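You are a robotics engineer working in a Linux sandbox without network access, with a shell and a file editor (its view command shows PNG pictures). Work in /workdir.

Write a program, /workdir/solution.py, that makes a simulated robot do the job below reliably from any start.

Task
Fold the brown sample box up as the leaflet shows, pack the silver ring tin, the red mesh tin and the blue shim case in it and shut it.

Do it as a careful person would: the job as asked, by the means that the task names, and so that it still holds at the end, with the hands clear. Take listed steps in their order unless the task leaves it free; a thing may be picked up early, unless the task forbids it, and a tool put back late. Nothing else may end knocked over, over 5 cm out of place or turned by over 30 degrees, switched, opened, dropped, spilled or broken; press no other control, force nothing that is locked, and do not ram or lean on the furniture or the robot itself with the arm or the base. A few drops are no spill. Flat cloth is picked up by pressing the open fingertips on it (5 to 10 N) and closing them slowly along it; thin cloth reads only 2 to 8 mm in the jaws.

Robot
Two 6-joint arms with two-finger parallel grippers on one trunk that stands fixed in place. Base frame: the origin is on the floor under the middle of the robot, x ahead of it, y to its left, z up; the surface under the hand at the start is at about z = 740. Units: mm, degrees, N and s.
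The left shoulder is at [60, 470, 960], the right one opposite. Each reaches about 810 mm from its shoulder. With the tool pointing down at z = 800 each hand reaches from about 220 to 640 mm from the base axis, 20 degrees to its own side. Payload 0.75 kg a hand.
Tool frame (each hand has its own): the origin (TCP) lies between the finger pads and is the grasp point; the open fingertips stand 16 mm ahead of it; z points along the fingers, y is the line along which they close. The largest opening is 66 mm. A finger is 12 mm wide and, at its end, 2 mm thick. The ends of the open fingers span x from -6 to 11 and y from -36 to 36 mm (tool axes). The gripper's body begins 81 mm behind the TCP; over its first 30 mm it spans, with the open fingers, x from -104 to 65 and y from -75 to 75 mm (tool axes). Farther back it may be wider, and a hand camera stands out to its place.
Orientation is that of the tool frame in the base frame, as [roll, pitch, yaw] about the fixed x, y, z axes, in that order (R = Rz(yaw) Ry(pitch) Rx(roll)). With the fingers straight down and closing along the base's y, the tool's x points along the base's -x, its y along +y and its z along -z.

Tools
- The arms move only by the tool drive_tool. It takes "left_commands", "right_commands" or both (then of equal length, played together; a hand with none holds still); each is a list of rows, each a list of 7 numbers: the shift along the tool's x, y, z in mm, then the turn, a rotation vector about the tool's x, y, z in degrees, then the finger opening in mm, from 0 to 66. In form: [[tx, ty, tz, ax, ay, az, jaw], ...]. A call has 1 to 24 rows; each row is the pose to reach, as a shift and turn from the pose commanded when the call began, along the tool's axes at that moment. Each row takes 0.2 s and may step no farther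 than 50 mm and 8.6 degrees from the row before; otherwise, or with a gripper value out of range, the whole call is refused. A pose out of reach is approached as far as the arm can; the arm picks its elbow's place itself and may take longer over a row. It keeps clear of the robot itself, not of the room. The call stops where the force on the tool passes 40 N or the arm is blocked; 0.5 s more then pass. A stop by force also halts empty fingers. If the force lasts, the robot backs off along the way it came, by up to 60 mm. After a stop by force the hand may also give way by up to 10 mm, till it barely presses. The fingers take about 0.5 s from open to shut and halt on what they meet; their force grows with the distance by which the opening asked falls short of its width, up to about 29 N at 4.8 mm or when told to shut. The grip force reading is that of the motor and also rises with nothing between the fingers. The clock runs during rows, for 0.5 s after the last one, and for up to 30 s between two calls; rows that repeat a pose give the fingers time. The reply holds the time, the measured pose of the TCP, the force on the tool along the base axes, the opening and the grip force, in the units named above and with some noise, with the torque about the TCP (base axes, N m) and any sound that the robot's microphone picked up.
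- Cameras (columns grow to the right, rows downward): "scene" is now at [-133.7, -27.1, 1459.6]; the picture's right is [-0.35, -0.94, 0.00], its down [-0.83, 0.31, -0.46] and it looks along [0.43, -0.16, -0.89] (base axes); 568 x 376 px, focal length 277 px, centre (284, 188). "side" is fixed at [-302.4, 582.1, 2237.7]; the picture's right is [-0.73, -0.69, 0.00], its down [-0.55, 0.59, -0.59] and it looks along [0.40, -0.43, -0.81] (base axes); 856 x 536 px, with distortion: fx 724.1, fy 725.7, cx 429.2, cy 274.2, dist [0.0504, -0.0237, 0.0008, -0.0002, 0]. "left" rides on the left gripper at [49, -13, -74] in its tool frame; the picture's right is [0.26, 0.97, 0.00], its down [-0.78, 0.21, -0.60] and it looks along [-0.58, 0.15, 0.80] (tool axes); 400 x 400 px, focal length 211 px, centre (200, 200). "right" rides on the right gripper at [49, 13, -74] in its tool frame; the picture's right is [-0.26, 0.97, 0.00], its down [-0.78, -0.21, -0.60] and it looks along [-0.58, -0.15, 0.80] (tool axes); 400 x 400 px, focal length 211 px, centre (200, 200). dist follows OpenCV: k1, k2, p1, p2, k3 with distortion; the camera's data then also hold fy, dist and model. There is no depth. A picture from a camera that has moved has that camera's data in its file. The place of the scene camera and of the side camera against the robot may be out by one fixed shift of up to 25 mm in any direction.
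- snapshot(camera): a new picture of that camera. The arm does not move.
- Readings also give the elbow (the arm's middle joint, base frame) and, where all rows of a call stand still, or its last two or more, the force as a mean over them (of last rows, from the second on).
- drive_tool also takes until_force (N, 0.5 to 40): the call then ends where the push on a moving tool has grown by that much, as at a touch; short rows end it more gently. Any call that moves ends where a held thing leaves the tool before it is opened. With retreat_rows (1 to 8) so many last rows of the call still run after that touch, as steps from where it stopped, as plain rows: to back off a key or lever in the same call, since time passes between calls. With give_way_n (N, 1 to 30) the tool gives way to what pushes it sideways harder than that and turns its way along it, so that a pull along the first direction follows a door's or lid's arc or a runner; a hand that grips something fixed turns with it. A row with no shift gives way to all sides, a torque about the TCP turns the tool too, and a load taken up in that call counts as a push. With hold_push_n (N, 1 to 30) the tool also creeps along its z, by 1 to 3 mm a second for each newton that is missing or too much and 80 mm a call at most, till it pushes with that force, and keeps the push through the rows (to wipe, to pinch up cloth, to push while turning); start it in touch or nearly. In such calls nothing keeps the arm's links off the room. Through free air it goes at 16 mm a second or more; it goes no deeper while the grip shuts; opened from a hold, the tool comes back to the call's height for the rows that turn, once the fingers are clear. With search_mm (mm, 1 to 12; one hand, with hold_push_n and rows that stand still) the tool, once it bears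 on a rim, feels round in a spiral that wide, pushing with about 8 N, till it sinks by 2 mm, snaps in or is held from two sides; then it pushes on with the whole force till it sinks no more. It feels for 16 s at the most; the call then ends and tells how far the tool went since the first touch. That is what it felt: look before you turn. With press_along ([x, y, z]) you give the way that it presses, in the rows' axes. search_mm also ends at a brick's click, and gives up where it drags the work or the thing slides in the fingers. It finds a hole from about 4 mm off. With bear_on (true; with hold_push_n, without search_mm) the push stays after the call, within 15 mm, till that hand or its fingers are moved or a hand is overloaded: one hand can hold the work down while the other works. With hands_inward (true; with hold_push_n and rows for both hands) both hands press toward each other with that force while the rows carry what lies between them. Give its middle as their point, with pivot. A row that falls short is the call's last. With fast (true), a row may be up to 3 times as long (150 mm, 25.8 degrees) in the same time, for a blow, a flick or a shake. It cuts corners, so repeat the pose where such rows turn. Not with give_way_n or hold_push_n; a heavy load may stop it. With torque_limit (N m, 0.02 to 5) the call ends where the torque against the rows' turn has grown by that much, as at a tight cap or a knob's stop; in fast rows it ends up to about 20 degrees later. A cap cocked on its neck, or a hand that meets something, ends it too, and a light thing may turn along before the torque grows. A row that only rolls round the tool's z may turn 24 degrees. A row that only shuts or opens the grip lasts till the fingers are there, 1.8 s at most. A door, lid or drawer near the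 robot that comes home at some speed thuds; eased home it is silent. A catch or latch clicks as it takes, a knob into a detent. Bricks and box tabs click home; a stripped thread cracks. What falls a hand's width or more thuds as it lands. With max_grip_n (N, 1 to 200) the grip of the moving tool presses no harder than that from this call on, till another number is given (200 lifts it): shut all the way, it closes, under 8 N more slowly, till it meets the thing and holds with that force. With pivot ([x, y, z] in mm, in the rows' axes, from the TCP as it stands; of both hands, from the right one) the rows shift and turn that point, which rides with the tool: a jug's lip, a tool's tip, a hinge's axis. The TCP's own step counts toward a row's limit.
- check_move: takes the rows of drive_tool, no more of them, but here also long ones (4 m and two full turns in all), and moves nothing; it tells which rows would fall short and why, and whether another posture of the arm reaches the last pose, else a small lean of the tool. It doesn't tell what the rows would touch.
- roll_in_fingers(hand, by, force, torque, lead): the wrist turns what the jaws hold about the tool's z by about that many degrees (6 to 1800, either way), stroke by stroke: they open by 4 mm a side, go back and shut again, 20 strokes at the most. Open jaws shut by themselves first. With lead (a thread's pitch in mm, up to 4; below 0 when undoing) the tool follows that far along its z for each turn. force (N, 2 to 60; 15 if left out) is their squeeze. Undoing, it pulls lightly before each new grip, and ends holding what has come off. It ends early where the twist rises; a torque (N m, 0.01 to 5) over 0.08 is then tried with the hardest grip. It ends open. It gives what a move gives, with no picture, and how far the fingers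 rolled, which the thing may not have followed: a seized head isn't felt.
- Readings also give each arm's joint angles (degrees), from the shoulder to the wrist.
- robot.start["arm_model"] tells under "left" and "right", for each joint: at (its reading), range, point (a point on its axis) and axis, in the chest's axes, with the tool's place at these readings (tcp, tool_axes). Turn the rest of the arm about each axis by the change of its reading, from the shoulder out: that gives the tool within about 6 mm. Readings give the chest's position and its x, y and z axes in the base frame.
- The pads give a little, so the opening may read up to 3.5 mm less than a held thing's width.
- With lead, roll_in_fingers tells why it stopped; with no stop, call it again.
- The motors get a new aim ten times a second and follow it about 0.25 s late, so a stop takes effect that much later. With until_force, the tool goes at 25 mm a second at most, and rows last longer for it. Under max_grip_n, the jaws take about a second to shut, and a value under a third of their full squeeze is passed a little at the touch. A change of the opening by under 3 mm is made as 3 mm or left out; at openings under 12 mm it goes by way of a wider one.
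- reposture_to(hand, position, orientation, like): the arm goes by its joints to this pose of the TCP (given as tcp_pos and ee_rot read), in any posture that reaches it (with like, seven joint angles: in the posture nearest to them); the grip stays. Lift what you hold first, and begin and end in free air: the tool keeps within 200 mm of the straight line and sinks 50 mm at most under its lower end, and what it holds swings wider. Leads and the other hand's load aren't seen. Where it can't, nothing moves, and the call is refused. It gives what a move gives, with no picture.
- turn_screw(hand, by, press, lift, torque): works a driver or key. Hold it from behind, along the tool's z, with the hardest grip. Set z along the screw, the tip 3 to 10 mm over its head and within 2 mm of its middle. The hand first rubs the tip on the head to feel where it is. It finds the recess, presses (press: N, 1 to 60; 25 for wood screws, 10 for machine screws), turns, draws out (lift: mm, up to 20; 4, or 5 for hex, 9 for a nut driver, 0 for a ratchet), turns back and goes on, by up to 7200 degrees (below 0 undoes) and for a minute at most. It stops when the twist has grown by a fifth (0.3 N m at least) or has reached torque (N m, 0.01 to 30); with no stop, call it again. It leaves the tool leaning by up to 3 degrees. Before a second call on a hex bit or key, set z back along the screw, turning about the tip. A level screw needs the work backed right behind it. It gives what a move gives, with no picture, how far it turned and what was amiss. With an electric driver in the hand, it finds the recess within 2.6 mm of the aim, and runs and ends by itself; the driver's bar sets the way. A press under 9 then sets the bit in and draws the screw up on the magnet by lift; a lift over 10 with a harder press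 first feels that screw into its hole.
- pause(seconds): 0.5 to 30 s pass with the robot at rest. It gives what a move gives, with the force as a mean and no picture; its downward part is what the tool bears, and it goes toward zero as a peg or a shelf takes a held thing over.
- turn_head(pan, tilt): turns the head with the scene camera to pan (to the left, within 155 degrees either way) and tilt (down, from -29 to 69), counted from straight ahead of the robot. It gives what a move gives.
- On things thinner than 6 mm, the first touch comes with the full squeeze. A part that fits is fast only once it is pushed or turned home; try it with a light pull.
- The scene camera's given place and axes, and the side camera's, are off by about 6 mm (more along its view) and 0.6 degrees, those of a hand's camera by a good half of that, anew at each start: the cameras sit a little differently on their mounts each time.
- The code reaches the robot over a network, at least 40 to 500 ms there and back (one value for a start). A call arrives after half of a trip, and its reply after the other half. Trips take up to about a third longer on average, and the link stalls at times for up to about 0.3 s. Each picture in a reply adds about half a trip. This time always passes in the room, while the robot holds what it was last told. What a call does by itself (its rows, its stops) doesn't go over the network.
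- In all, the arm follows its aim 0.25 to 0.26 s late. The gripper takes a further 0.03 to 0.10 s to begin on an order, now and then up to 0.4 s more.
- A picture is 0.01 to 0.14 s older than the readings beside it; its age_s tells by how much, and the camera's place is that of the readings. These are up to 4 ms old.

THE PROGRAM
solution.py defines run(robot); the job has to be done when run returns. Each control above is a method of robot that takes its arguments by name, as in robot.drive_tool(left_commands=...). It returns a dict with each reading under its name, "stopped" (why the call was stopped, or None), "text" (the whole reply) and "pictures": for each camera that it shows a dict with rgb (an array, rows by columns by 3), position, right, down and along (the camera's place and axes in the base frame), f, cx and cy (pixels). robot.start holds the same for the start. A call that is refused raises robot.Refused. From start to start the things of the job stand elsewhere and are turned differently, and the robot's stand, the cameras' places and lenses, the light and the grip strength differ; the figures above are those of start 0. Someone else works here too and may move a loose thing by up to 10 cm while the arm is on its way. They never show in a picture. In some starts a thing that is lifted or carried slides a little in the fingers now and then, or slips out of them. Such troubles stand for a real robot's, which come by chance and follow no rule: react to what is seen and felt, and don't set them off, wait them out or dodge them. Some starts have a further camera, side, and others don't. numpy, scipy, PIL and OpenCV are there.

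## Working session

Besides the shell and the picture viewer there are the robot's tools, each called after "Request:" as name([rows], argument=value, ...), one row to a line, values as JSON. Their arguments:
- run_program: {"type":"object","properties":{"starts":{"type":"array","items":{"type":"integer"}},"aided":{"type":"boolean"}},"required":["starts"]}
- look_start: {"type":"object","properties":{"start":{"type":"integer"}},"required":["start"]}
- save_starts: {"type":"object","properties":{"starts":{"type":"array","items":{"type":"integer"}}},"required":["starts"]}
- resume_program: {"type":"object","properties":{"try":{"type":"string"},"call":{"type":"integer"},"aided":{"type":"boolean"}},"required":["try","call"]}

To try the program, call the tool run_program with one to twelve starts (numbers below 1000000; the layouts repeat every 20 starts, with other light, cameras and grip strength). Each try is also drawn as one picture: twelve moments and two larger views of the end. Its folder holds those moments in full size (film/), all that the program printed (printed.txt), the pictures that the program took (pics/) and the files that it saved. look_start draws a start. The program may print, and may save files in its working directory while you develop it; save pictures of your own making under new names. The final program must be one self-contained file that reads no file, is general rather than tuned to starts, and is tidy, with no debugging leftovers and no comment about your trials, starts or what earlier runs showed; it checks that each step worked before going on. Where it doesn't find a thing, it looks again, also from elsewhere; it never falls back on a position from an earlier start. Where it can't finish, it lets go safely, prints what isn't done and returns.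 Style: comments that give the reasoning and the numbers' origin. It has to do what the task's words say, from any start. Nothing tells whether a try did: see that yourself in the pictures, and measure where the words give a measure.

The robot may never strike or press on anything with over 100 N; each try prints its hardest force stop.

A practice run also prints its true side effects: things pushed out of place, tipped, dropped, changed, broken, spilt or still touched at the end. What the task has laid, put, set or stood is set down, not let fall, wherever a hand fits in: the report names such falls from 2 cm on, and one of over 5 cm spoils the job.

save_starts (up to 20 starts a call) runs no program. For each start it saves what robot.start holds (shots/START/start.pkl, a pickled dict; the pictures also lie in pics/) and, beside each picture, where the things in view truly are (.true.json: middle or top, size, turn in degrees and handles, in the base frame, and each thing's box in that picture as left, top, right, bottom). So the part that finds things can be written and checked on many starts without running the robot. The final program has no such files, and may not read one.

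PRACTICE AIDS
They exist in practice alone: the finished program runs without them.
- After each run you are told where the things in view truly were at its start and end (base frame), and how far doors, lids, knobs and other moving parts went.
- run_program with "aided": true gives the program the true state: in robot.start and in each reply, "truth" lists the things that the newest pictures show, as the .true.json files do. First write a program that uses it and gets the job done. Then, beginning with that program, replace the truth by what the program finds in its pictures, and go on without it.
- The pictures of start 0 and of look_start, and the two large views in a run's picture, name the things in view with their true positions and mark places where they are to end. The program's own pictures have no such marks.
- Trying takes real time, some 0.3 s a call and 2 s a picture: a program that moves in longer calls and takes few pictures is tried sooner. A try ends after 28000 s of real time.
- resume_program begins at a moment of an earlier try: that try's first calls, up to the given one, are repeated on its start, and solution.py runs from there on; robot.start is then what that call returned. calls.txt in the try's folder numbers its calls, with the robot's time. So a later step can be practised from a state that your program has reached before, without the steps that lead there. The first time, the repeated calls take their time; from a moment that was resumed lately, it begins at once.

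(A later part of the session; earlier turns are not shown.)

```bash
cd /workdir; ls; ls src dev runs; wc -l src/*; cat build.sh
```

```text
build.sh
dev
geo0.py
mont.py
pics
runs
shots
solution.py
src
start0
dev:
__pycache__
ba.py
ba007.pkl
dry.py
fing.py
fit007.pkl
harness.py
kin1.pkl
kin1.py
kin2.py
outline.py
sag.py
sol.py
t1.py
t2.py
t3.py
t4.py
t5.py
t6.py
t7.py
util.py
xlib.py

runs:
002_start0
003_start14
004_start14
005_start14
006_start0
007_start13
008_start0
009_start0
010_start0
011_start0
012_start0
013_start0
013_start15
013_start6

src:
10_geometry.py
20_arm.py
30_box.py
40_vision.py
50_items.py
60_job.py
62_items.py
64_hold.py
66_fold.py
   83 src/10_geometry.py
  264 src/20_arm.py
  134 src/30_box.py
  220 src/40_vision.py
   85 src/50_items.py
   98 src/60_job.py
  187 src/62_items.py
   88 src/64_hold.py
  136 src/66_fold.py
 1295 total
#!/bin/sh
cd /workdir; cat src/[0-9]*.py > dev/sol.py
```

```bash
cd /workdir; cat src/10_geometry.py src/20_arm.py
```

```text
import cv2
import numpy as np
from scipy.ndimage import map_coordinates
from scipy.spatial import cKDTree
from scipy.spatial.transform import Rotation


class Trouble(Exception):
    """A step could not be done or did not take."""


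class Stopped(Trouble):
    """The robot ended a move early."""


# ---------------------------------------------------------------- geometry

def vec(*values):
    return np.array(values, float)


X, Y, Z = np.eye(3)
NO_FORCE = np.zeros(3)


def unit(v):
    return v / np.linalg.norm(v, axis=-1, keepdims=True)


def cos(degrees):
    return np.cos(np.radians(degrees))


def sin(degrees):
    return np.sin(np.radians(degrees))


def wrap(angle, period=360.0):
    return (angle + period / 2) % period - period / 2


def turn(axis, degrees):
    """Rotation matrix about a unit axis."""
    x, y, z = axis
    k = np.array([[0, -z, y], [z, 0, -x], [-y, x, 0]])
    return np.eye(3) + sin(degrees) * k + (1 - cos(degrees)) * k @ k


def from_rotvec(degrees):
    return Rotation.from_rotvec(degrees, degrees=True).as_matrix()


def to_rotvec(matrix):
    return Rotation.from_matrix(matrix).as_rotvec(degrees=True)


def heading(v):
    return np.degrees(np.arctan2(v[1], v[0]))


def level(direction):
    """Horizontal unit vector with this heading."""
    return vec(cos(direction), sin(direction), 0)


def tool(yaw, lean=0.0, toward=0.0):
    """Fingers down, the camera looking along heading `yaw`; then the wrist is
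    leant over by `lean` toward the heading `toward`."""
    return turn(level(toward + 90), lean) @ turn(Z, yaw) @ np.diag([-1.0, 1.0, -1.0])


def gauss_newton(residuals, start, rounds, weights=None):
    """Small least-squares solver; also gives the information matrix."""
    x = np.array(start, float)
    for _ in range(rounds):
        error = residuals(x)
        slope = np.array([(residuals(x + 1e-3 * d) - error) / 1e-3 for d in np.eye(len(x))]).T
        w = np.ones(len(error)) if weights is None else weights(error)
        information = slope.T @ (slope * w[:, None])
        x -= np.linalg.solve(information, slope.T @ (w * error))
    return x, information


# ---------------------------------------------------------------- the arms

# Link lengths and the upper arm's crank angle, from the robot's arm model.
UPPER_ARM, FOREARM, HAND, CRANK = 305.9, 300.0, 199.8, 11.31
TIP = 16.0          # the fingertips stand this far ahead of the TCP
TIP_X = 3.5         # middle of the 10 mm wide fingertip, along the tool's x
OPEN = 66.0
# The joints are springs with friction. Stiffness (N m/rad), the lag that
# friction causes (degrees) and the sag (degrees per N m of weight) were
# identified from commanded against read joint angles.
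STIFFNESS = vec(43, 265, 227, 78, 37, 10.4)
FRICTION_LAG = vec(0.24, 0.62, 0.46, 0.1, 0.08, 0.21)
SAG = vec(0, 0.147, 0.157, 0.3, 0.3, 0)


class Pose:
    """Where a hand is to be: TCP, axes, finger opening and the force it is to exert."""

    def __init__(self, p, axes, jaw=OPEN, force=NO_FORCE):
        self.p, self.axes, self.jaw, self.force = np.array(p, float), axes, jaw, force

    def but(self, shift=NO_FORCE, jaw=None, force=None):
        return Pose(self.p + shift, self.axes, self.jaw if jaw is None else jaw,
                    self.force if force is None else force)

    def at_height(self, z):
        return self.but(Z * (z - self.p[2]), force=NO_FORCE)

    def tip(self, finger=0):
        return self.p + self.axes @ vec(TIP_X, finger * self.jaw / 2, TIP)


def tip_at(point, axes, jaw=OPEN, finger=0, force=NO_FORCE):
    """Pose that puts a fingertip (+1 or -1 along the tool's y; 0: midway) on a point."""
    return Pose(point - axes @ vec(TIP_X, finger * jaw / 2, TIP), axes, jaw, force)


class Arm:
    """Kinematics, calibration and command bookkeeping of one arm."""

    def __init__(self, name):
        self.name = name
        self.side = 1 if name == "left" else -1
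        self.shoulder = vec(60, 470 * self.side, 960)
        self.offset = np.zeros(6)       # true minus read joint angles
        self.mount = np.zeros(6)        # the camera's shift and turn on its mount
        self.going = np.zeros(6)        # which way each joint last moved
        self.trim = np.zeros(6)         # correction learnt from the readings
        self.aim = self.joints = self.commanded = self.read = self.opening = None

    def forward(self, q):
        """TCP, tool axes and each joint's (point, axis)."""
        waist = turn(Z, q[0])
        elbow = self.shoulder + UPPER_ARM * waist @ vec(sin(q[1] + CRANK), 0, cos(q[1] + CRANK))
        fore = waist @ turn(Y, q[1] + q[2] - 90)
        wrist = elbow + FOREARM * fore[:, 0]
        rolled = fore @ turn(X, q[3])
        hand = rolled @ turn(Y, q[4]) @ turn(X, q[5])
        axes = np.stack([-hand[:, 2], hand[:, 1], hand[:, 0]], 1)
        links = [(self.shoulder, Z), (self.shoulder, waist[:, 1]), (elbow, waist[:, 1]),
                 (wrist, fore[:, 0]), (wrist, rolled[:, 1]), (wrist, hand[:, 0])]
        return wrist + HAND * axes[:, 2], axes, links

    def inverse(self, p, axes):
        w = p - HAND * axes[:, 2] - self.shoulder
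        d = min(np.linalg.norm(w), UPPER_ARM + FOREARM - 1e-6)
        rise = np.degrees(np.arctan2(w[2], np.hypot(w[0], w[1])))
        upper, lower = (np.degrees(np.arccos((a * a + d * d - b * b) / (2 * a * d)))
                        for a, b in ((UPPER_ARM, FOREARM), (FOREARM, UPPER_ARM)))
        shoulder, slope = 90 - rise - upper - CRANK, lower - rise
        fore = turn(Z, heading(w)) @ turn(Y, slope)
        z = fore.T @ axes[:, 2]
        roll, pitch = heading([-z[2], z[1]]), np.degrees(np.arccos(np.clip(z[0], -1, 1)))
        x = (fore @ turn(X, roll) @ turn(Y, pitch)).T @ axes[:, 0]
        return vec(heading(w), shoulder, slope + 90 - shoulder, roll, pitch, heading([-x[2], x[1]]))

    def weight_torque(self, q):
        """Torque of the links' weight on each joint (N m)."""
        _, axes, links = self.forward(q)
        elbow, wrist = links[2][0], links[3][0]
        masses = ((self.shoulder + 0.7 * (elbow - self.shoulder), 0.8, 2),
                  (elbow + 0.55 * (wrist - elbow), 0.73, 3), (wrist + 120 * axes[:, 2], 0.85, 6))
        torque = np.zeros(6)
        for centre, kg, borne_by in masses:
            for j, (point, axis) in enumerate(links[:borne_by]):
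                lever = (centre - point) / 1000
                torque[j] += 9.81 * kg * (lever[0] * axis[1] - lever[1] * axis[0])
        return torque

    def reading_for(self, pose):
        """The joint readings at which the hand truly has this pose."""
        return self.inverse(pose.p, pose.axes) - self.offset

    def spare(self, pose):
        """Degrees left to the nearest joint limit, stretched elbow or straight wrist."""
        q = self.reading_for(pose)
        return min(68 - q[1], q[2] - 36, 172 - q[2], 150 - abs(q[3]), q[4] - 8, 122 - q[4], 168 - abs(q[5]))

    def true_pose(self, read=None, offset=None):
        read = self.read if read is None else read
        offset = self.offset if offset is None else offset
        p, axes, _ = self.forward(read + offset)
        return Pose(p, axes, self.opening)

    def command_for(self, pose):
        """Next command: leads the aim by the sag, the friction's lag and the spring
        travel that the wanted force needs."""
        q = self.reading_for(pose)
        self.going = np.clip(self.going + (q - self.joints) / 0.15, -1, 1)
        self.trim = self.trim * np.exp(-np.abs(q - self.joints).max() / 12)
        self.joints = q
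        tip = pose.tip()
        push = [np.cross(axis, tip - point) @ pose.force / 1000 for point, axis in self.forward(q)[2]]
        lead = -SAG * self.weight_torque(q) + FRICTION_LAG * self.going + np.degrees(push / STIFFNESS)
        return self.forward(q + lead + self.trim)[:2]

    def between(self, start, end, step):
        """Evenly spaced poses on the straight way to `end`, within the limits of a row."""
        spin = to_rotvec(start.axes.T @ end.axes)
        swing = np.abs(self.reading_for(end) - self.reading_for(start)).max()
        count = 1 + int(max(np.linalg.norm(end.p - start.p) / step, np.linalg.norm(spin) / 6.5, swing / 12,
                            np.linalg.norm(end.force - start.force) / 3))
        return [Pose(start.p + (end.p - start.p) * f, start.axes @ from_rotvec(spin * f), end.jaw,
                     start.force + (end.force - start.force) * f) for f in np.arange(1, count + 1) / count]

    def swing(self, start, end):
        """Poses along the way by the joints, which never winds the wrist the wrong way round."""
        a, b = (self.inverse(pose.p, pose.axes) for pose in (start, end))
        count = 1 + int(max(np.abs(b - a).max() / 5, np.linalg.norm(end.p - start.p) / 30))
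        return [Pose(*self.forward(a + (b - a) * f)[:2], end.jaw) for f in np.arange(1, count + 1) / count]

    def camera(self, pose=None, mount=None):
        """The hand camera for a true tool pose; its nominal mount is the task's."""
        pose = self.true_pose() if pose is None else pose
        mount = self.mount if mount is None else mount
        s = self.side
        axes = np.array([[0.2562 * s, -0.7757, -0.5769], [0.9666, 0.2056 * s, 0.1526 * s], [0, -0.5968, 0.8024]])
        return Camera(pose.p + pose.axes @ (vec(48.7, -12.8 * s, -73.8) + mount[:3]),
                      pose.axes @ from_rotvec(mount[3:]) @ axes)


def finger_points(pose, fingers=(1, -1)):
    """Points along the four edges of the tapering fingers, which toe in by 5 degrees."""
    back = np.r_[0:40:2.0, 40:85:8.0]
    edges = [np.stack([x + flare * back, s * (pose.jaw / 2 + y + taper * back), TIP - back], 1)
             for s in fingers for x, flare in ((-1.6, -0.34), (8.5, 0.2)) for y, taper in ((0, 0.09), (2, 0.38))]
    return pose.p + np.vstack(edges) @ pose.axes.T


# Rail, the bracket on one side of it, the camera on the other, and the wrist (tool axes).
BODY = np.vstack([np.stack(np.meshgrid(*[np.linspace(a, b, 2 + int((b - a) / 18)) for a, b in block]), -1).reshape(-1, 3)
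                  for block in (((-35, 30), (-75, 75), (-115, -81)), ((-104, -35), (-25, 25), (-135, -81)),
                                ((35, 65), (-28, 28), (-100, -70)), ((-35, 35), (-35, 35), (-225, -115)))])


def hand_points(pose):
    return np.vstack([finger_points(pose), pose.p + BODY @ pose.axes.T])


def gap(points, others):
    return cKDTree(points).query(others)[0].min()


def clear_of_room(arm, pose, margin):
    """Whether the hand and forearm keep off the robot's own overhanging base plate, the
    wall behind the bench and the corner of the bench where the leaflet leans."""
    links = arm.forward(arm.inverse(pose.p, pose.axes))[2]
    forearm = np.linspace(links[2][0], links[3][0], 6)
    x, y, z = np.vstack([hand_points(pose), forearm + 35 * X, forearm - 35 * Y]).T
    plate = (x < 178 + margin) & (z < 845 + margin)
    leaflet = (y < -305 + margin) & (x > 410 - margin + 0.3 * (z - TABLE)) & (z < 1005 + margin)
    return not (plate | leaflet | (x > 740 - margin)).any()


class Rig:
    """Both arms on the robot: turns true poses into drive_tool rows."""

    def __init__(self, robot):
        self.robot = robot
        self.left, self.right = self.arms = Arm("left"), Arm("right")
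        self.take(robot.start)
        for arm in self.arms:
            self.restart(arm)

    def take(self, reply):
        self.reply = reply
        for arm in self.arms:
            axes = Rotation.from_euler("xyz", reply[arm.name + "_ee_rot"], degrees=True).as_matrix()
            arm.read = arm.inverse(vec(*reply[arm.name + "_tcp_pos"]), axes)
            arm.opening = reply[arm.name + "_opening"]

    def restart(self, arm):
        """After a stop the robot counts its rows from the measured pose."""
        jaw = arm.opening if arm.aim is None else arm.aim.jaw
        arm.aim = arm.true_pose().but(jaw=min(jaw, OPEN))
        arm.joints, arm.commanded = arm.read, arm.forward(arm.read)[:2]

    def pin(self, arm, pose):
        """Go to a pose given outright, so that the commanded pose is known exactly."""
        p, axes = arm.command_for(pose)
        self.take(self.robot.reposture_to(
            hand=arm.name, position=p.tolist(),
            orientation=Rotation.from_matrix(axes).as_euler("xyz", degrees=True).tolist()))
        arm.aim, arm.commanded = pose.but(jaw=arm.aim.jaw), (p, axes)

    def play(self, paths, **options):
        """Play one pose a row, for one or both arms."""
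        for arm, path in paths.items():
            if min(map(arm.spare, path)) < -4:
                raise Trouble(f"a pose is out of the {arm.name} arm's reach")
        length = max(map(len, paths.values()))
        for first in range(0, length, 24):
            rows = {}
            for arm, path in paths.items():
                p0, axes0 = arm.commanded
                rows[arm.name + "_commands"] = arm_rows = []
                for k in range(first, min(first + 24, length)):
                    arm.aim = path[min(k, len(path) - 1)]
                    p, axes = arm.commanded = arm.command_for(arm.aim)
                    arm_rows.append([*(axes0.T @ (p - p0)).tolist(), *to_rotvec(axes0.T @ axes).tolist(),
                                     float(np.clip(arm.aim.jaw, 0, OPEN))])
            self.take(self.robot.drive_tool(**rows, **options))
            if self.reply["stopped"]:
                for arm in paths:
                    self.restart(arm)
                raise Stopped(self.reply["stopped"])

    @staticmethod
    def line(arm, poses, step, start=None):
        path, last = [], start or arm.aim
        for pose in poses:
            path += arm.between(last, pose, step)
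            last = pose
        return path

    def move(self, arm, *poses, step=25.0, **options):
        """Straight moves through these poses, `step` mm a row."""
        self.play({arm: self.line(arm, poses, step)}, **options)

    def settle(self, arm, tolerance=0.8):
        """In free air: trim the command until the readings show the hand at its aim."""
        for _ in range(3):
            if np.linalg.norm(arm.true_pose().tip() - arm.aim.but(jaw=arm.opening).tip()) < tolerance:
                return
            error = arm.joints - arm.read
            arm.trim = arm.trim + error
            arm.going = np.where(np.abs(error) > 0.06, np.sign(error), arm.going)
            self.play({arm: [arm.aim] * 2})

    def pause(self, seconds):
        self.take(self.robot.pause(seconds=seconds))

    def picture(self, arm):
        shot = self.robot.snapshot(camera=arm.name)["pictures"][arm.name]
        camera = arm.camera()
        camera.lens = shot["f"], shot["cx"], shot["cy"]
        return Picture(shot["rgb"], camera)

    def overview(self):
        shot = self.robot.snapshot(camera="scene")["pictures"]["scene"]
        axes = np.stack([shot["right"], shot["down"], shot["along"]], 1)
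        return Picture(shot["rgb"], Camera(vec(*shot["position"]), axes, (shot["f"], shot["cx"], shot["cy"])))
```

```bash
cd /workdir; cat src/30_box.py src/40_vision.py
```

```text
# ---------------------------------------------------------------- the box

CARD = 3.0
TABLE = 740.0


def across(half):
    """Whole outline of a panel that is symmetric about the box's long axis."""
    return half + [(u, -v) for u, v in reversed(half)]


def die_line():
    """The flat blank: u runs from the base's middle toward the lid, v to the left (mm,
    measured in rectified pictures). name: (parent, a point of the hinge, the way the
    panel leaves it, outline)."""
    panels = {
        "base": (None, (0, 0), (1, 0), across([(69.2, 91.5), (-69, 91.5)])),
        "front": ("base", (-69, 0), (-1, 0), across([(-69, 92.7), (-112, 92.7)])),
        "top": ("front", (-112, 0), (-1, 0), across([(-112, 88.7), (-118.7, 88.3)])),
        "inner": ("top", (-118.7, 0), (-1, 0),
                  across([(-118.7, 88.3), (-159, 85.6), (-159, 67), (-162, 65), (-162, 35), (-159, 33)])),
        "back": ("base", (69.2, 0), (1, 0), across([(112.3, 91), (69.2, 91)])),
        "lid": ("back", (112.3, 0), (1, 0), across([(240.1, 86.8), (112.3, 86.8)])),
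        "flap": ("lid", (240.1, 0), (1, 0), across([(275.1, 70.3), (240.1, 82.5)]))}
    for name, s in (("left", 1), ("right", -1)):
        for part, parent, hinge, way, outline in (
                ("side", "base", (0, 91.5), (0, 1), [(65.7, 91.5), (65.7, 134.2), (-65.7, 134.2), (-65.7, 91.5)]),
                ("front ear", f"{name} side", (-65.7, 113.5), (-1, 0),
                 [(-65.7, 95), (-65.7, 132.3), (-100.8, 132.3), (-120.8, 122.3), (-120.8, 95)]),
                ("back ear", f"{name} side", (65.7, 113.5), (1, 0),
                 [(116.5, 94.5), (116.5, 122.5), (97, 132.3), (65.7, 132.3), (65.7, 94.5)]),
                ("wing", "lid", (185, 87), (0, 1),
                 [(233.2, 87), (220.4, 121.7), (157.9, 121.7), (142.1, 113.6), (130.5, 105.4),
                  (123.1, 97.1), (119.8, 87)])):
            panels[f"{name} {part}"] = (parent, (hinge[0], hinge[1] * s), (way[0], way[1] * s),
                                        [(u, v * s) for u, v in outline[::s]])
    return {name: Panel(*data) for name, data in panels.items()}


class Panel:
    """One stiff panel, in flat coordinates on the card's middle plane."""

    def __init__(self, parent, hinge, way, outline):
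        self.parent, self.hinge, self.way = parent, vec(*hinge, 0), vec(*way, 0)
        self.axis = np.cross(self.way, Z)       # a positive turn lifts the panel
        self.corners = np.array([(u, v, 0.0) for u, v in outline])
        self.width = ((self.corners - self.hinge) @ self.way).max()
        points, tangents = [], []
        for a, b in zip(self.corners, np.roll(self.corners, -1, 0)):
            length = np.linalg.norm(b - a)
            if length > 8:
                places = np.linspace(3, length - 3, 1 + int((length - 6) / 5))
                points += [a + (b - a) * d / length for d in places]
                tangents += [(b - a) / length] * len(places)
        self.rim, self.tangent = np.array(points), np.array(tangents)
        self.outward = np.cross(self.tangent, Z)
        low, high = self.corners.min(0), self.corners.max(0)
        inside = [(u, v, 0) for u in np.arange(low[0], high[0], 7) for v in np.arange(low[1], high[1], 7)
                  if cv2.pointPolygonTest(np.float32(outline), (u, v), False) > 0]
        self.grid = np.array([*inside, *self.rim, *self.corners])


PANELS = die_line()


class Box:
    """The box as it is believed to be: its base's place on the table and each crease's angle."""

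    def __init__(self, x, y, yaw, angles=None):
        self.place = vec(x, y, yaw)
        self.angles = dict.fromkeys(PANELS, 0.0) if angles is None else dict(angles)

    def but(self, place=None, **angles):
        return Box(*(self.place if place is None else place), {**self.angles, **angles})

    @property
    def yaw(self):
        return self.place[2]

    def point(self, u, v, height=0.0):
        return vec(*self.place[:2], TABLE) + turn(Z, self.yaw) @ vec(u, v, height)

    def local(self, point):
        return (point - self.point(0, 0)) @ turn(Z, self.yaw)

    def frames(self):
        """name: (rotation, shift) that take a panel's flat coordinates into the room."""
        frames = {"base": (turn(Z, self.yaw), self.point(0, 0, CARD / 2))}
        for name, panel in PANELS.items():
            if panel.parent:
                rotation, shift = frames[panel.parent]
                fold = turn(panel.axis, self.angles[name])
                frames[name] = rotation @ fold, shift + rotation @ (panel.hinge - fold @ panel.hinge)
        return frames

    def on(self, name, out, along=0.0, above=0.0):
        """A point of a panel: `out` from its hinge, `along` it, `above` its middle plane."""
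        panel = PANELS[name]
        rotation, shift = self.frames()[name]
        return shift + rotation @ (panel.hinge + out * panel.way + along * np.abs(panel.axis) + above * Z)

    def way(self, name):
        return self.frames()[name][0] @ PANELS[name].way

    def normal(self, name):
        return self.frames()[name][0][:, 2]

    def points(self, raised=False):
        """Points over all panels, or only over what stands up from the table."""
        points = np.vstack([PANELS[name].grid @ rotation.T + shift
                            for name, (rotation, shift) in self.frames().items()])
        return points[points[:, 2] > TABLE + 5] if raised else points

    def rims(self):
        """Points round each panel's middle plane, and the same with tangents, outward
        directions and normals."""
        parts = []
        for name, (rotation, shift) in self.frames().items():
            panel = PANELS[name]
            parts.append(np.stack([panel.rim @ rotation.T + shift, panel.tangent @ rotation.T,
                                   panel.outward @ rotation.T, 0 * panel.rim + rotation[:, 2]]))
        return np.concatenate(parts, 1)

    def cover(self, camera, shape):
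        """Mask of the pixels that the box covers."""
        mask = np.zeros(shape, np.uint8)
        for name, (rotation, shift) in self.frames().items():
            for face in (-CARD / 2, CARD / 2):
                corners = camera.in_front((PANELS[name].corners + face * Z) @ rotation.T + shift)
                if len(corners) > 2:
                    cv2.fillPoly(mask, [np.int32((camera.project(corners) - 0.5) * 4)], 1, shift=2)
        return mask


# ---------------------------------------------------------------- seeing

class Camera:
    """A pinhole camera; the columns of `axes` are right, down and along."""

    def __init__(self, position, axes, lens=(211.0, 200.0, 200.0)):
        self.position, self.axes, self.lens = position, axes, lens

    def depth(self, points):
        return (points - self.position) @ self.axes[:, 2]

    def project(self, points):
        p = (points - self.position) @ self.axes
        return p[..., :2] / np.maximum(p[..., 2:], 1.0) * self.lens[0] + self.lens[1:]

    def in_front(self, polygon, near=15.0):
        """The part of a polygon that lies in front of the camera."""
        kept, depth = [], self.depth(polygon) - near
        for a, b, da, db in zip(polygon, np.roll(polygon, -1, 0), depth, np.roll(depth, -1)):
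            if da > 0:
                kept.append(a)
            if da * db < 0:
                kept.append(a + (b - a) * da / (da - db))
        return np.array(kept)

    def moved(self, change):
        """Shifted (mm) and turned (degrees) along the room's axes."""
        return Camera(self.position + change[:3], from_rotvec(change[3:]) @ self.axes, self.lens)

    def normals(self, points, tangents):
        """Pixels of edge points, and the picture's unit normals to the edge there."""
        pixels = self.project(points)
        t = self.project(points + 0.1 * tangents) - pixels
        return pixels, unit(np.stack([-t[:, 1], t[:, 0]], 1) + 1e-12)


class Picture:
    """A picture with its camera and the colour measures that the searches use."""

    def __init__(self, rgb, camera):
        self.rgb, self.camera = np.asarray(rgb, np.float32), camera
        self.light = self.rgb.mean(2)
        # Card is the only large thing with much more red than blue, in sun or shade.
        self.brown = (self.rgb[..., 0] - self.rgb[..., 2]) / (3 * self.light + 30)
        # The robot and its fingers are nearly black.
        self.dark = 0.42 * np.percentile(self.light, 92)

    def plan(self, image, centre, half, pitch, height):
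        """The image seen from straight above on a level plane: rows along x, columns
        along y. What the picture does not show is NaN."""
        x, y = (np.arange(-int(h / pitch), int(h / pitch) + 1) * pitch + c for c, h in zip(centre, half))
        points = np.stack(np.broadcast_arrays(x[:, None], y[None, :], height), -1)
        return sample(image, self.camera.project(points)), x, y


def sample(image, pixels):
    return map_coordinates(image, [pixels[..., 1] - 0.5, pixels[..., 0] - 0.5], order=1, cval=np.nan)


def strongest_drop(image, pixels, normals, reach):
    """Along each normal: where the image falls most steeply, and by how much over 3 px."""
    places = np.arange(-reach - 2, reach + 2.01, 0.5)
    line = sample(image, pixels[:, None] + places[None, :, None] * normals[:, None])
    drop = np.nan_to_num(line[:, :-8] + line[:, 2:-6] - line[:, 6:-2] - line[:, 8:]) / 2
    best = drop.argmax(1)
    inner = np.clip(best, 1, drop.shape[1] - 2)
    a, b, c = (drop[np.arange(len(best)), inner + k] for k in (-1, 0, 1))
    shift = places[4:-4][inner] + 0.25 * (a - c) / np.minimum(a - 2 * b + c, -1e-6)
    return pixels + shift[:, None] * normals, np.where(best == inner, b, 0)


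def cauchy(scale, priors):
    """Robust weights for edge residuals; the last `priors` residuals keep their weight."""
    def weights(error):
        w = 1 / (1 + (error / scale) ** 2)
        w[-priors:] = 1
        return w
    return weights


def search_blank(picture, box, reach, yaws):
    """Coarse search for the box round its believed place: the best match of its
    silhouette with the brown of the picture. Gives the place and the match (1 is perfect)."""
    pitch, half = 3.0, 330.0
    brown, x, y = picture.plan(picture.brown, box.place[:2], (half + reach,) * 2, pitch, TABLE + CARD)
    light = picture.plan(picture.light, box.place[:2], (half + reach,) * 2, pitch, TABLE + CARD)[0]
    seen = np.nan_to_num(light) > picture.dark
    near = seen & (np.hypot(x[:, None] - box.place[0] - 50, y[None, :] - box.place[1]) < 260 + reach / 2)
    if near.sum() < 300:
        return box.place, 0.0
    low, high = np.percentile(brown[near], (12, 93))
    card = np.where(seen, np.clip((2 * brown - low - high) / max(high - low, 0.06) * 2, -1, 1), 0).astype(np.float32)
    size = 2 * int(half / pitch) + 1
    above = Camera(vec(0, 0, TABLE + 1e5), np.array([[0, 1, 0], [1, 0, 0], [0, 0, -1.0]]),
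                   (1e5 / pitch, size / 2, size / 2))
    best = (-1.0, box.place)
    for yaw in yaws:
        inside = np.float32(box.but((0, 0, yaw)).cover(above, (size, size)))
        border = cv2.dilate(inside, np.ones((17, 17))) - inside
        match = cv2.matchTemplate(card, inside - 1.5 * border, cv2.TM_CCORR)
        shown = cv2.matchTemplate(np.float32(seen), inside + 1.5 * border, cv2.TM_CCORR)
        match /= shown + 0.1 * inside.sum()
        i, j = np.unravel_index(match.argmax(), match.shape)
        best = max(best, (match[i, j], vec(x[i + size // 2], y[j + size // 2], yaw)), key=lambda b: b[0])
    return best[1], best[0]


class Outline:
    """The box's silhouette against the bench, as expected and as found in one picture."""

    def __init__(self, picture, camera, box, reach):
        points, tangents, outward, normal = box.rims()
        pixels, normals = camera.normals(points, tangents)
        normals *= np.sign(((camera.project(points + 0.1 * outward) - pixels) * normals).sum(1))[:, None]
        # Of the card's two faces, the one that shows farther out makes the silhouette.
        self.face = CARD / 2 * np.sign(((camera.project(points + 0.1 * normal) - pixels) * normals).sum(1))
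        pixels = camera.project(points + self.face[:, None] * normal)
        cover = box.cover(camera, picture.light.shape).astype(np.float32)
        free = np.all([sample(cover, pixels + d * normals) < 0.5 for d in (2.5, 5)], 0)
        expected = free & (camera.depth(points) > 25) & (sample(picture.light, pixels + 3 * normals) > picture.dark)
        found, drop = strongest_drop(picture.brown, pixels, normals, reach)
        self.good = expected & (drop > 0.035) & (sample(picture.light, found + 3 * normals) > picture.dark)
        self.expected, self.found, self.normals = expected, found[self.good], normals[self.good]

    def error(self, camera, box):
        points, _, _, normal = box.rims()[:, self.good]
        pixels = camera.project(points + self.face[self.good, None] * normal)
        return ((pixels - self.found) * self.normals).sum(1)


def fit_camera(picture, camera, box, reaches):
    """The camera's pose from a box that is known. Also gives the covariance of that
    pose and the number of outline points that agree with it to a pixel."""
    change, spread = np.zeros(6), vec(15, 15, 15, 4, 4, 4)
    for reach in reaches:
        outline = Outline(picture, camera.moved(change), box, reach)
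        if outline.good.sum() < 20:
            return camera, None, 0
        change, information = gauss_newton(
            lambda c: np.r_[outline.error(camera.moved(c), box), c / spread], change, 3, cauchy(max(reach / 5, 0.6), 6))
    camera = camera.moved(change)
    return camera, np.linalg.inv(information), int((np.abs(outline.error(camera, box)) < 1).sum())


def fit_place(picture, box, reaches=(12, 7, 4, 3)):
    """The box's place, and the angles of its raised panels, from one calibrated picture.
    Also gives the share of the expected outline that agrees, and that in points."""
    raised = [name for name, angle in box.angles.items() if abs(angle) > 5]
    spread = np.r_[15, 15, 5, np.full(len(raised), 2.0)]

    def changed(c):
        return box.but(box.place + c[:3], **{name: box.angles[name] + d for name, d in zip(raised, c[3:])})
    change = np.zeros(len(spread))
    for reach in reaches:
        outline = Outline(picture, picture.camera, changed(change), reach)
        if outline.good.sum() < 15:
            return box, 0.0, 0
        change, _ = gauss_newton(lambda c: np.r_[outline.error(picture.camera, changed(c)), c / spread],
                                 change, 2, cauchy(max(reach / 5, 1.0), len(spread)))
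    agreeing = int((np.abs(outline.error(picture.camera, changed(change))) < 2).sum())
    return changed(change), agreeing / outline.expected.sum(), agreeing


def finger_edges(jaw):
    """Three straight silhouette edges of each finger (tool axes; measured in the hand
    pictures), as points with tangents that keep the finger on one side."""
    points, tangents = [], []
    for a, b, places in ((vec(8.47, 0, TIP), vec(-1.57, 0, TIP), np.linspace(0.25, 0.75, 6)),
                         (vec(-1.57, 0, TIP), vec(-17.23, 4.16, -30), np.linspace(0.08, 0.9, 14)),
                         (vec(15.72, 16.89, -20), vec(8.47, 1, TIP), np.linspace(0.1, 0.92, 14))):
        for s in (1, -1):
            points += [(a + (b - a) * f + Y * jaw / 2) * (1, s, 1) for f in places]
            tangents += [s * unit(b - a) * (1, s, 1)] * len(places)
    return np.array(points), np.array(tangents)


MOUNT_SPREAD = vec(3.3, 3.3, 3.3, 0.3, 0.3, 0.3)     # a good half of 6 mm and 0.6 degrees


def fit_mount(arm, shots):
    """How the camera sits on the hand, from the fingers in (picture, opening) pairs."""
    hand, mount = Pose(np.zeros(3), np.eye(3)), np.zeros(6)
    for reach in (18, 10, 6, 3, 3):
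        edges = []
        for picture, jaw in shots:
            points, tangents = finger_edges(jaw)
            pixels, normals = arm.camera(hand, mount).normals(points, tangents)
            found, rise = strongest_drop(-picture.light, pixels, normals, reach)
            good = (rise > 25) & (sample(picture.light, found - 3 * normals) < picture.dark)
            edges.append((points[good], found[good], normals[good]))
        points, found, normals = map(np.vstack, zip(*edges))

        def residuals(m):
            return np.r_[((arm.camera(hand, m).project(points) - found) * normals).sum(1), m / MOUNT_SPREAD]
        mount, _ = gauss_newton(residuals, mount, 3, cauchy(max(reach / 4, 0.6), 6))
    if (np.abs(residuals(mount)[:-6]) < 0.7).sum() < 40:
        raise Trouble(f"the {arm.name} camera does not show its fingers clearly")
    return mount


def fit_offsets(arms, views, place):
    """Both arms' joint offsets and the blank's place, from the camera poses measured
    against the blank: (arm, joint readings, blank's place used, camera, covariance)."""
    play = np.diag(vec(0.5, 0.5, 0.5, 0.15, 0.15, 0.15) ** 2)       # backlash in the joints
    spread = np.tile(vec(2, 1.5, 1.5, 4, 4, 4), 2)
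    whitening = [np.linalg.inv(np.linalg.cholesky(view[4] + play)) for view in views]

    def residuals(x):
        errors = []
        for (arm, read, used, camera, _), white in zip(views, whitening):
            model = arm.camera(arm.true_pose(read, x[:12].reshape(2, 6)[arms.index(arm)]))
            back = turn(Z, used[2] - x[14])
            position = back @ (model.position - vec(*x[12:14], 0)) + vec(*used[:2], 0)
            errors.append(white @ np.r_[position - camera.position, to_rotvec(back @ model.axes @ camera.axes.T)])
        return np.r_[np.concatenate(errors), x[:12] / spread, (x[12:] - place) / (25, 25, 5)]
    x, _ = gauss_newton(residuals, np.r_[arms[0].offset, arms[1].offset, place], 4, cauchy(3.0, 15))
    arms[0].offset, arms[1].offset = x[:6], x[6:12]
    return x[12:], np.abs(residuals(x)[:-15]).reshape(-1, 6).max(1)
```

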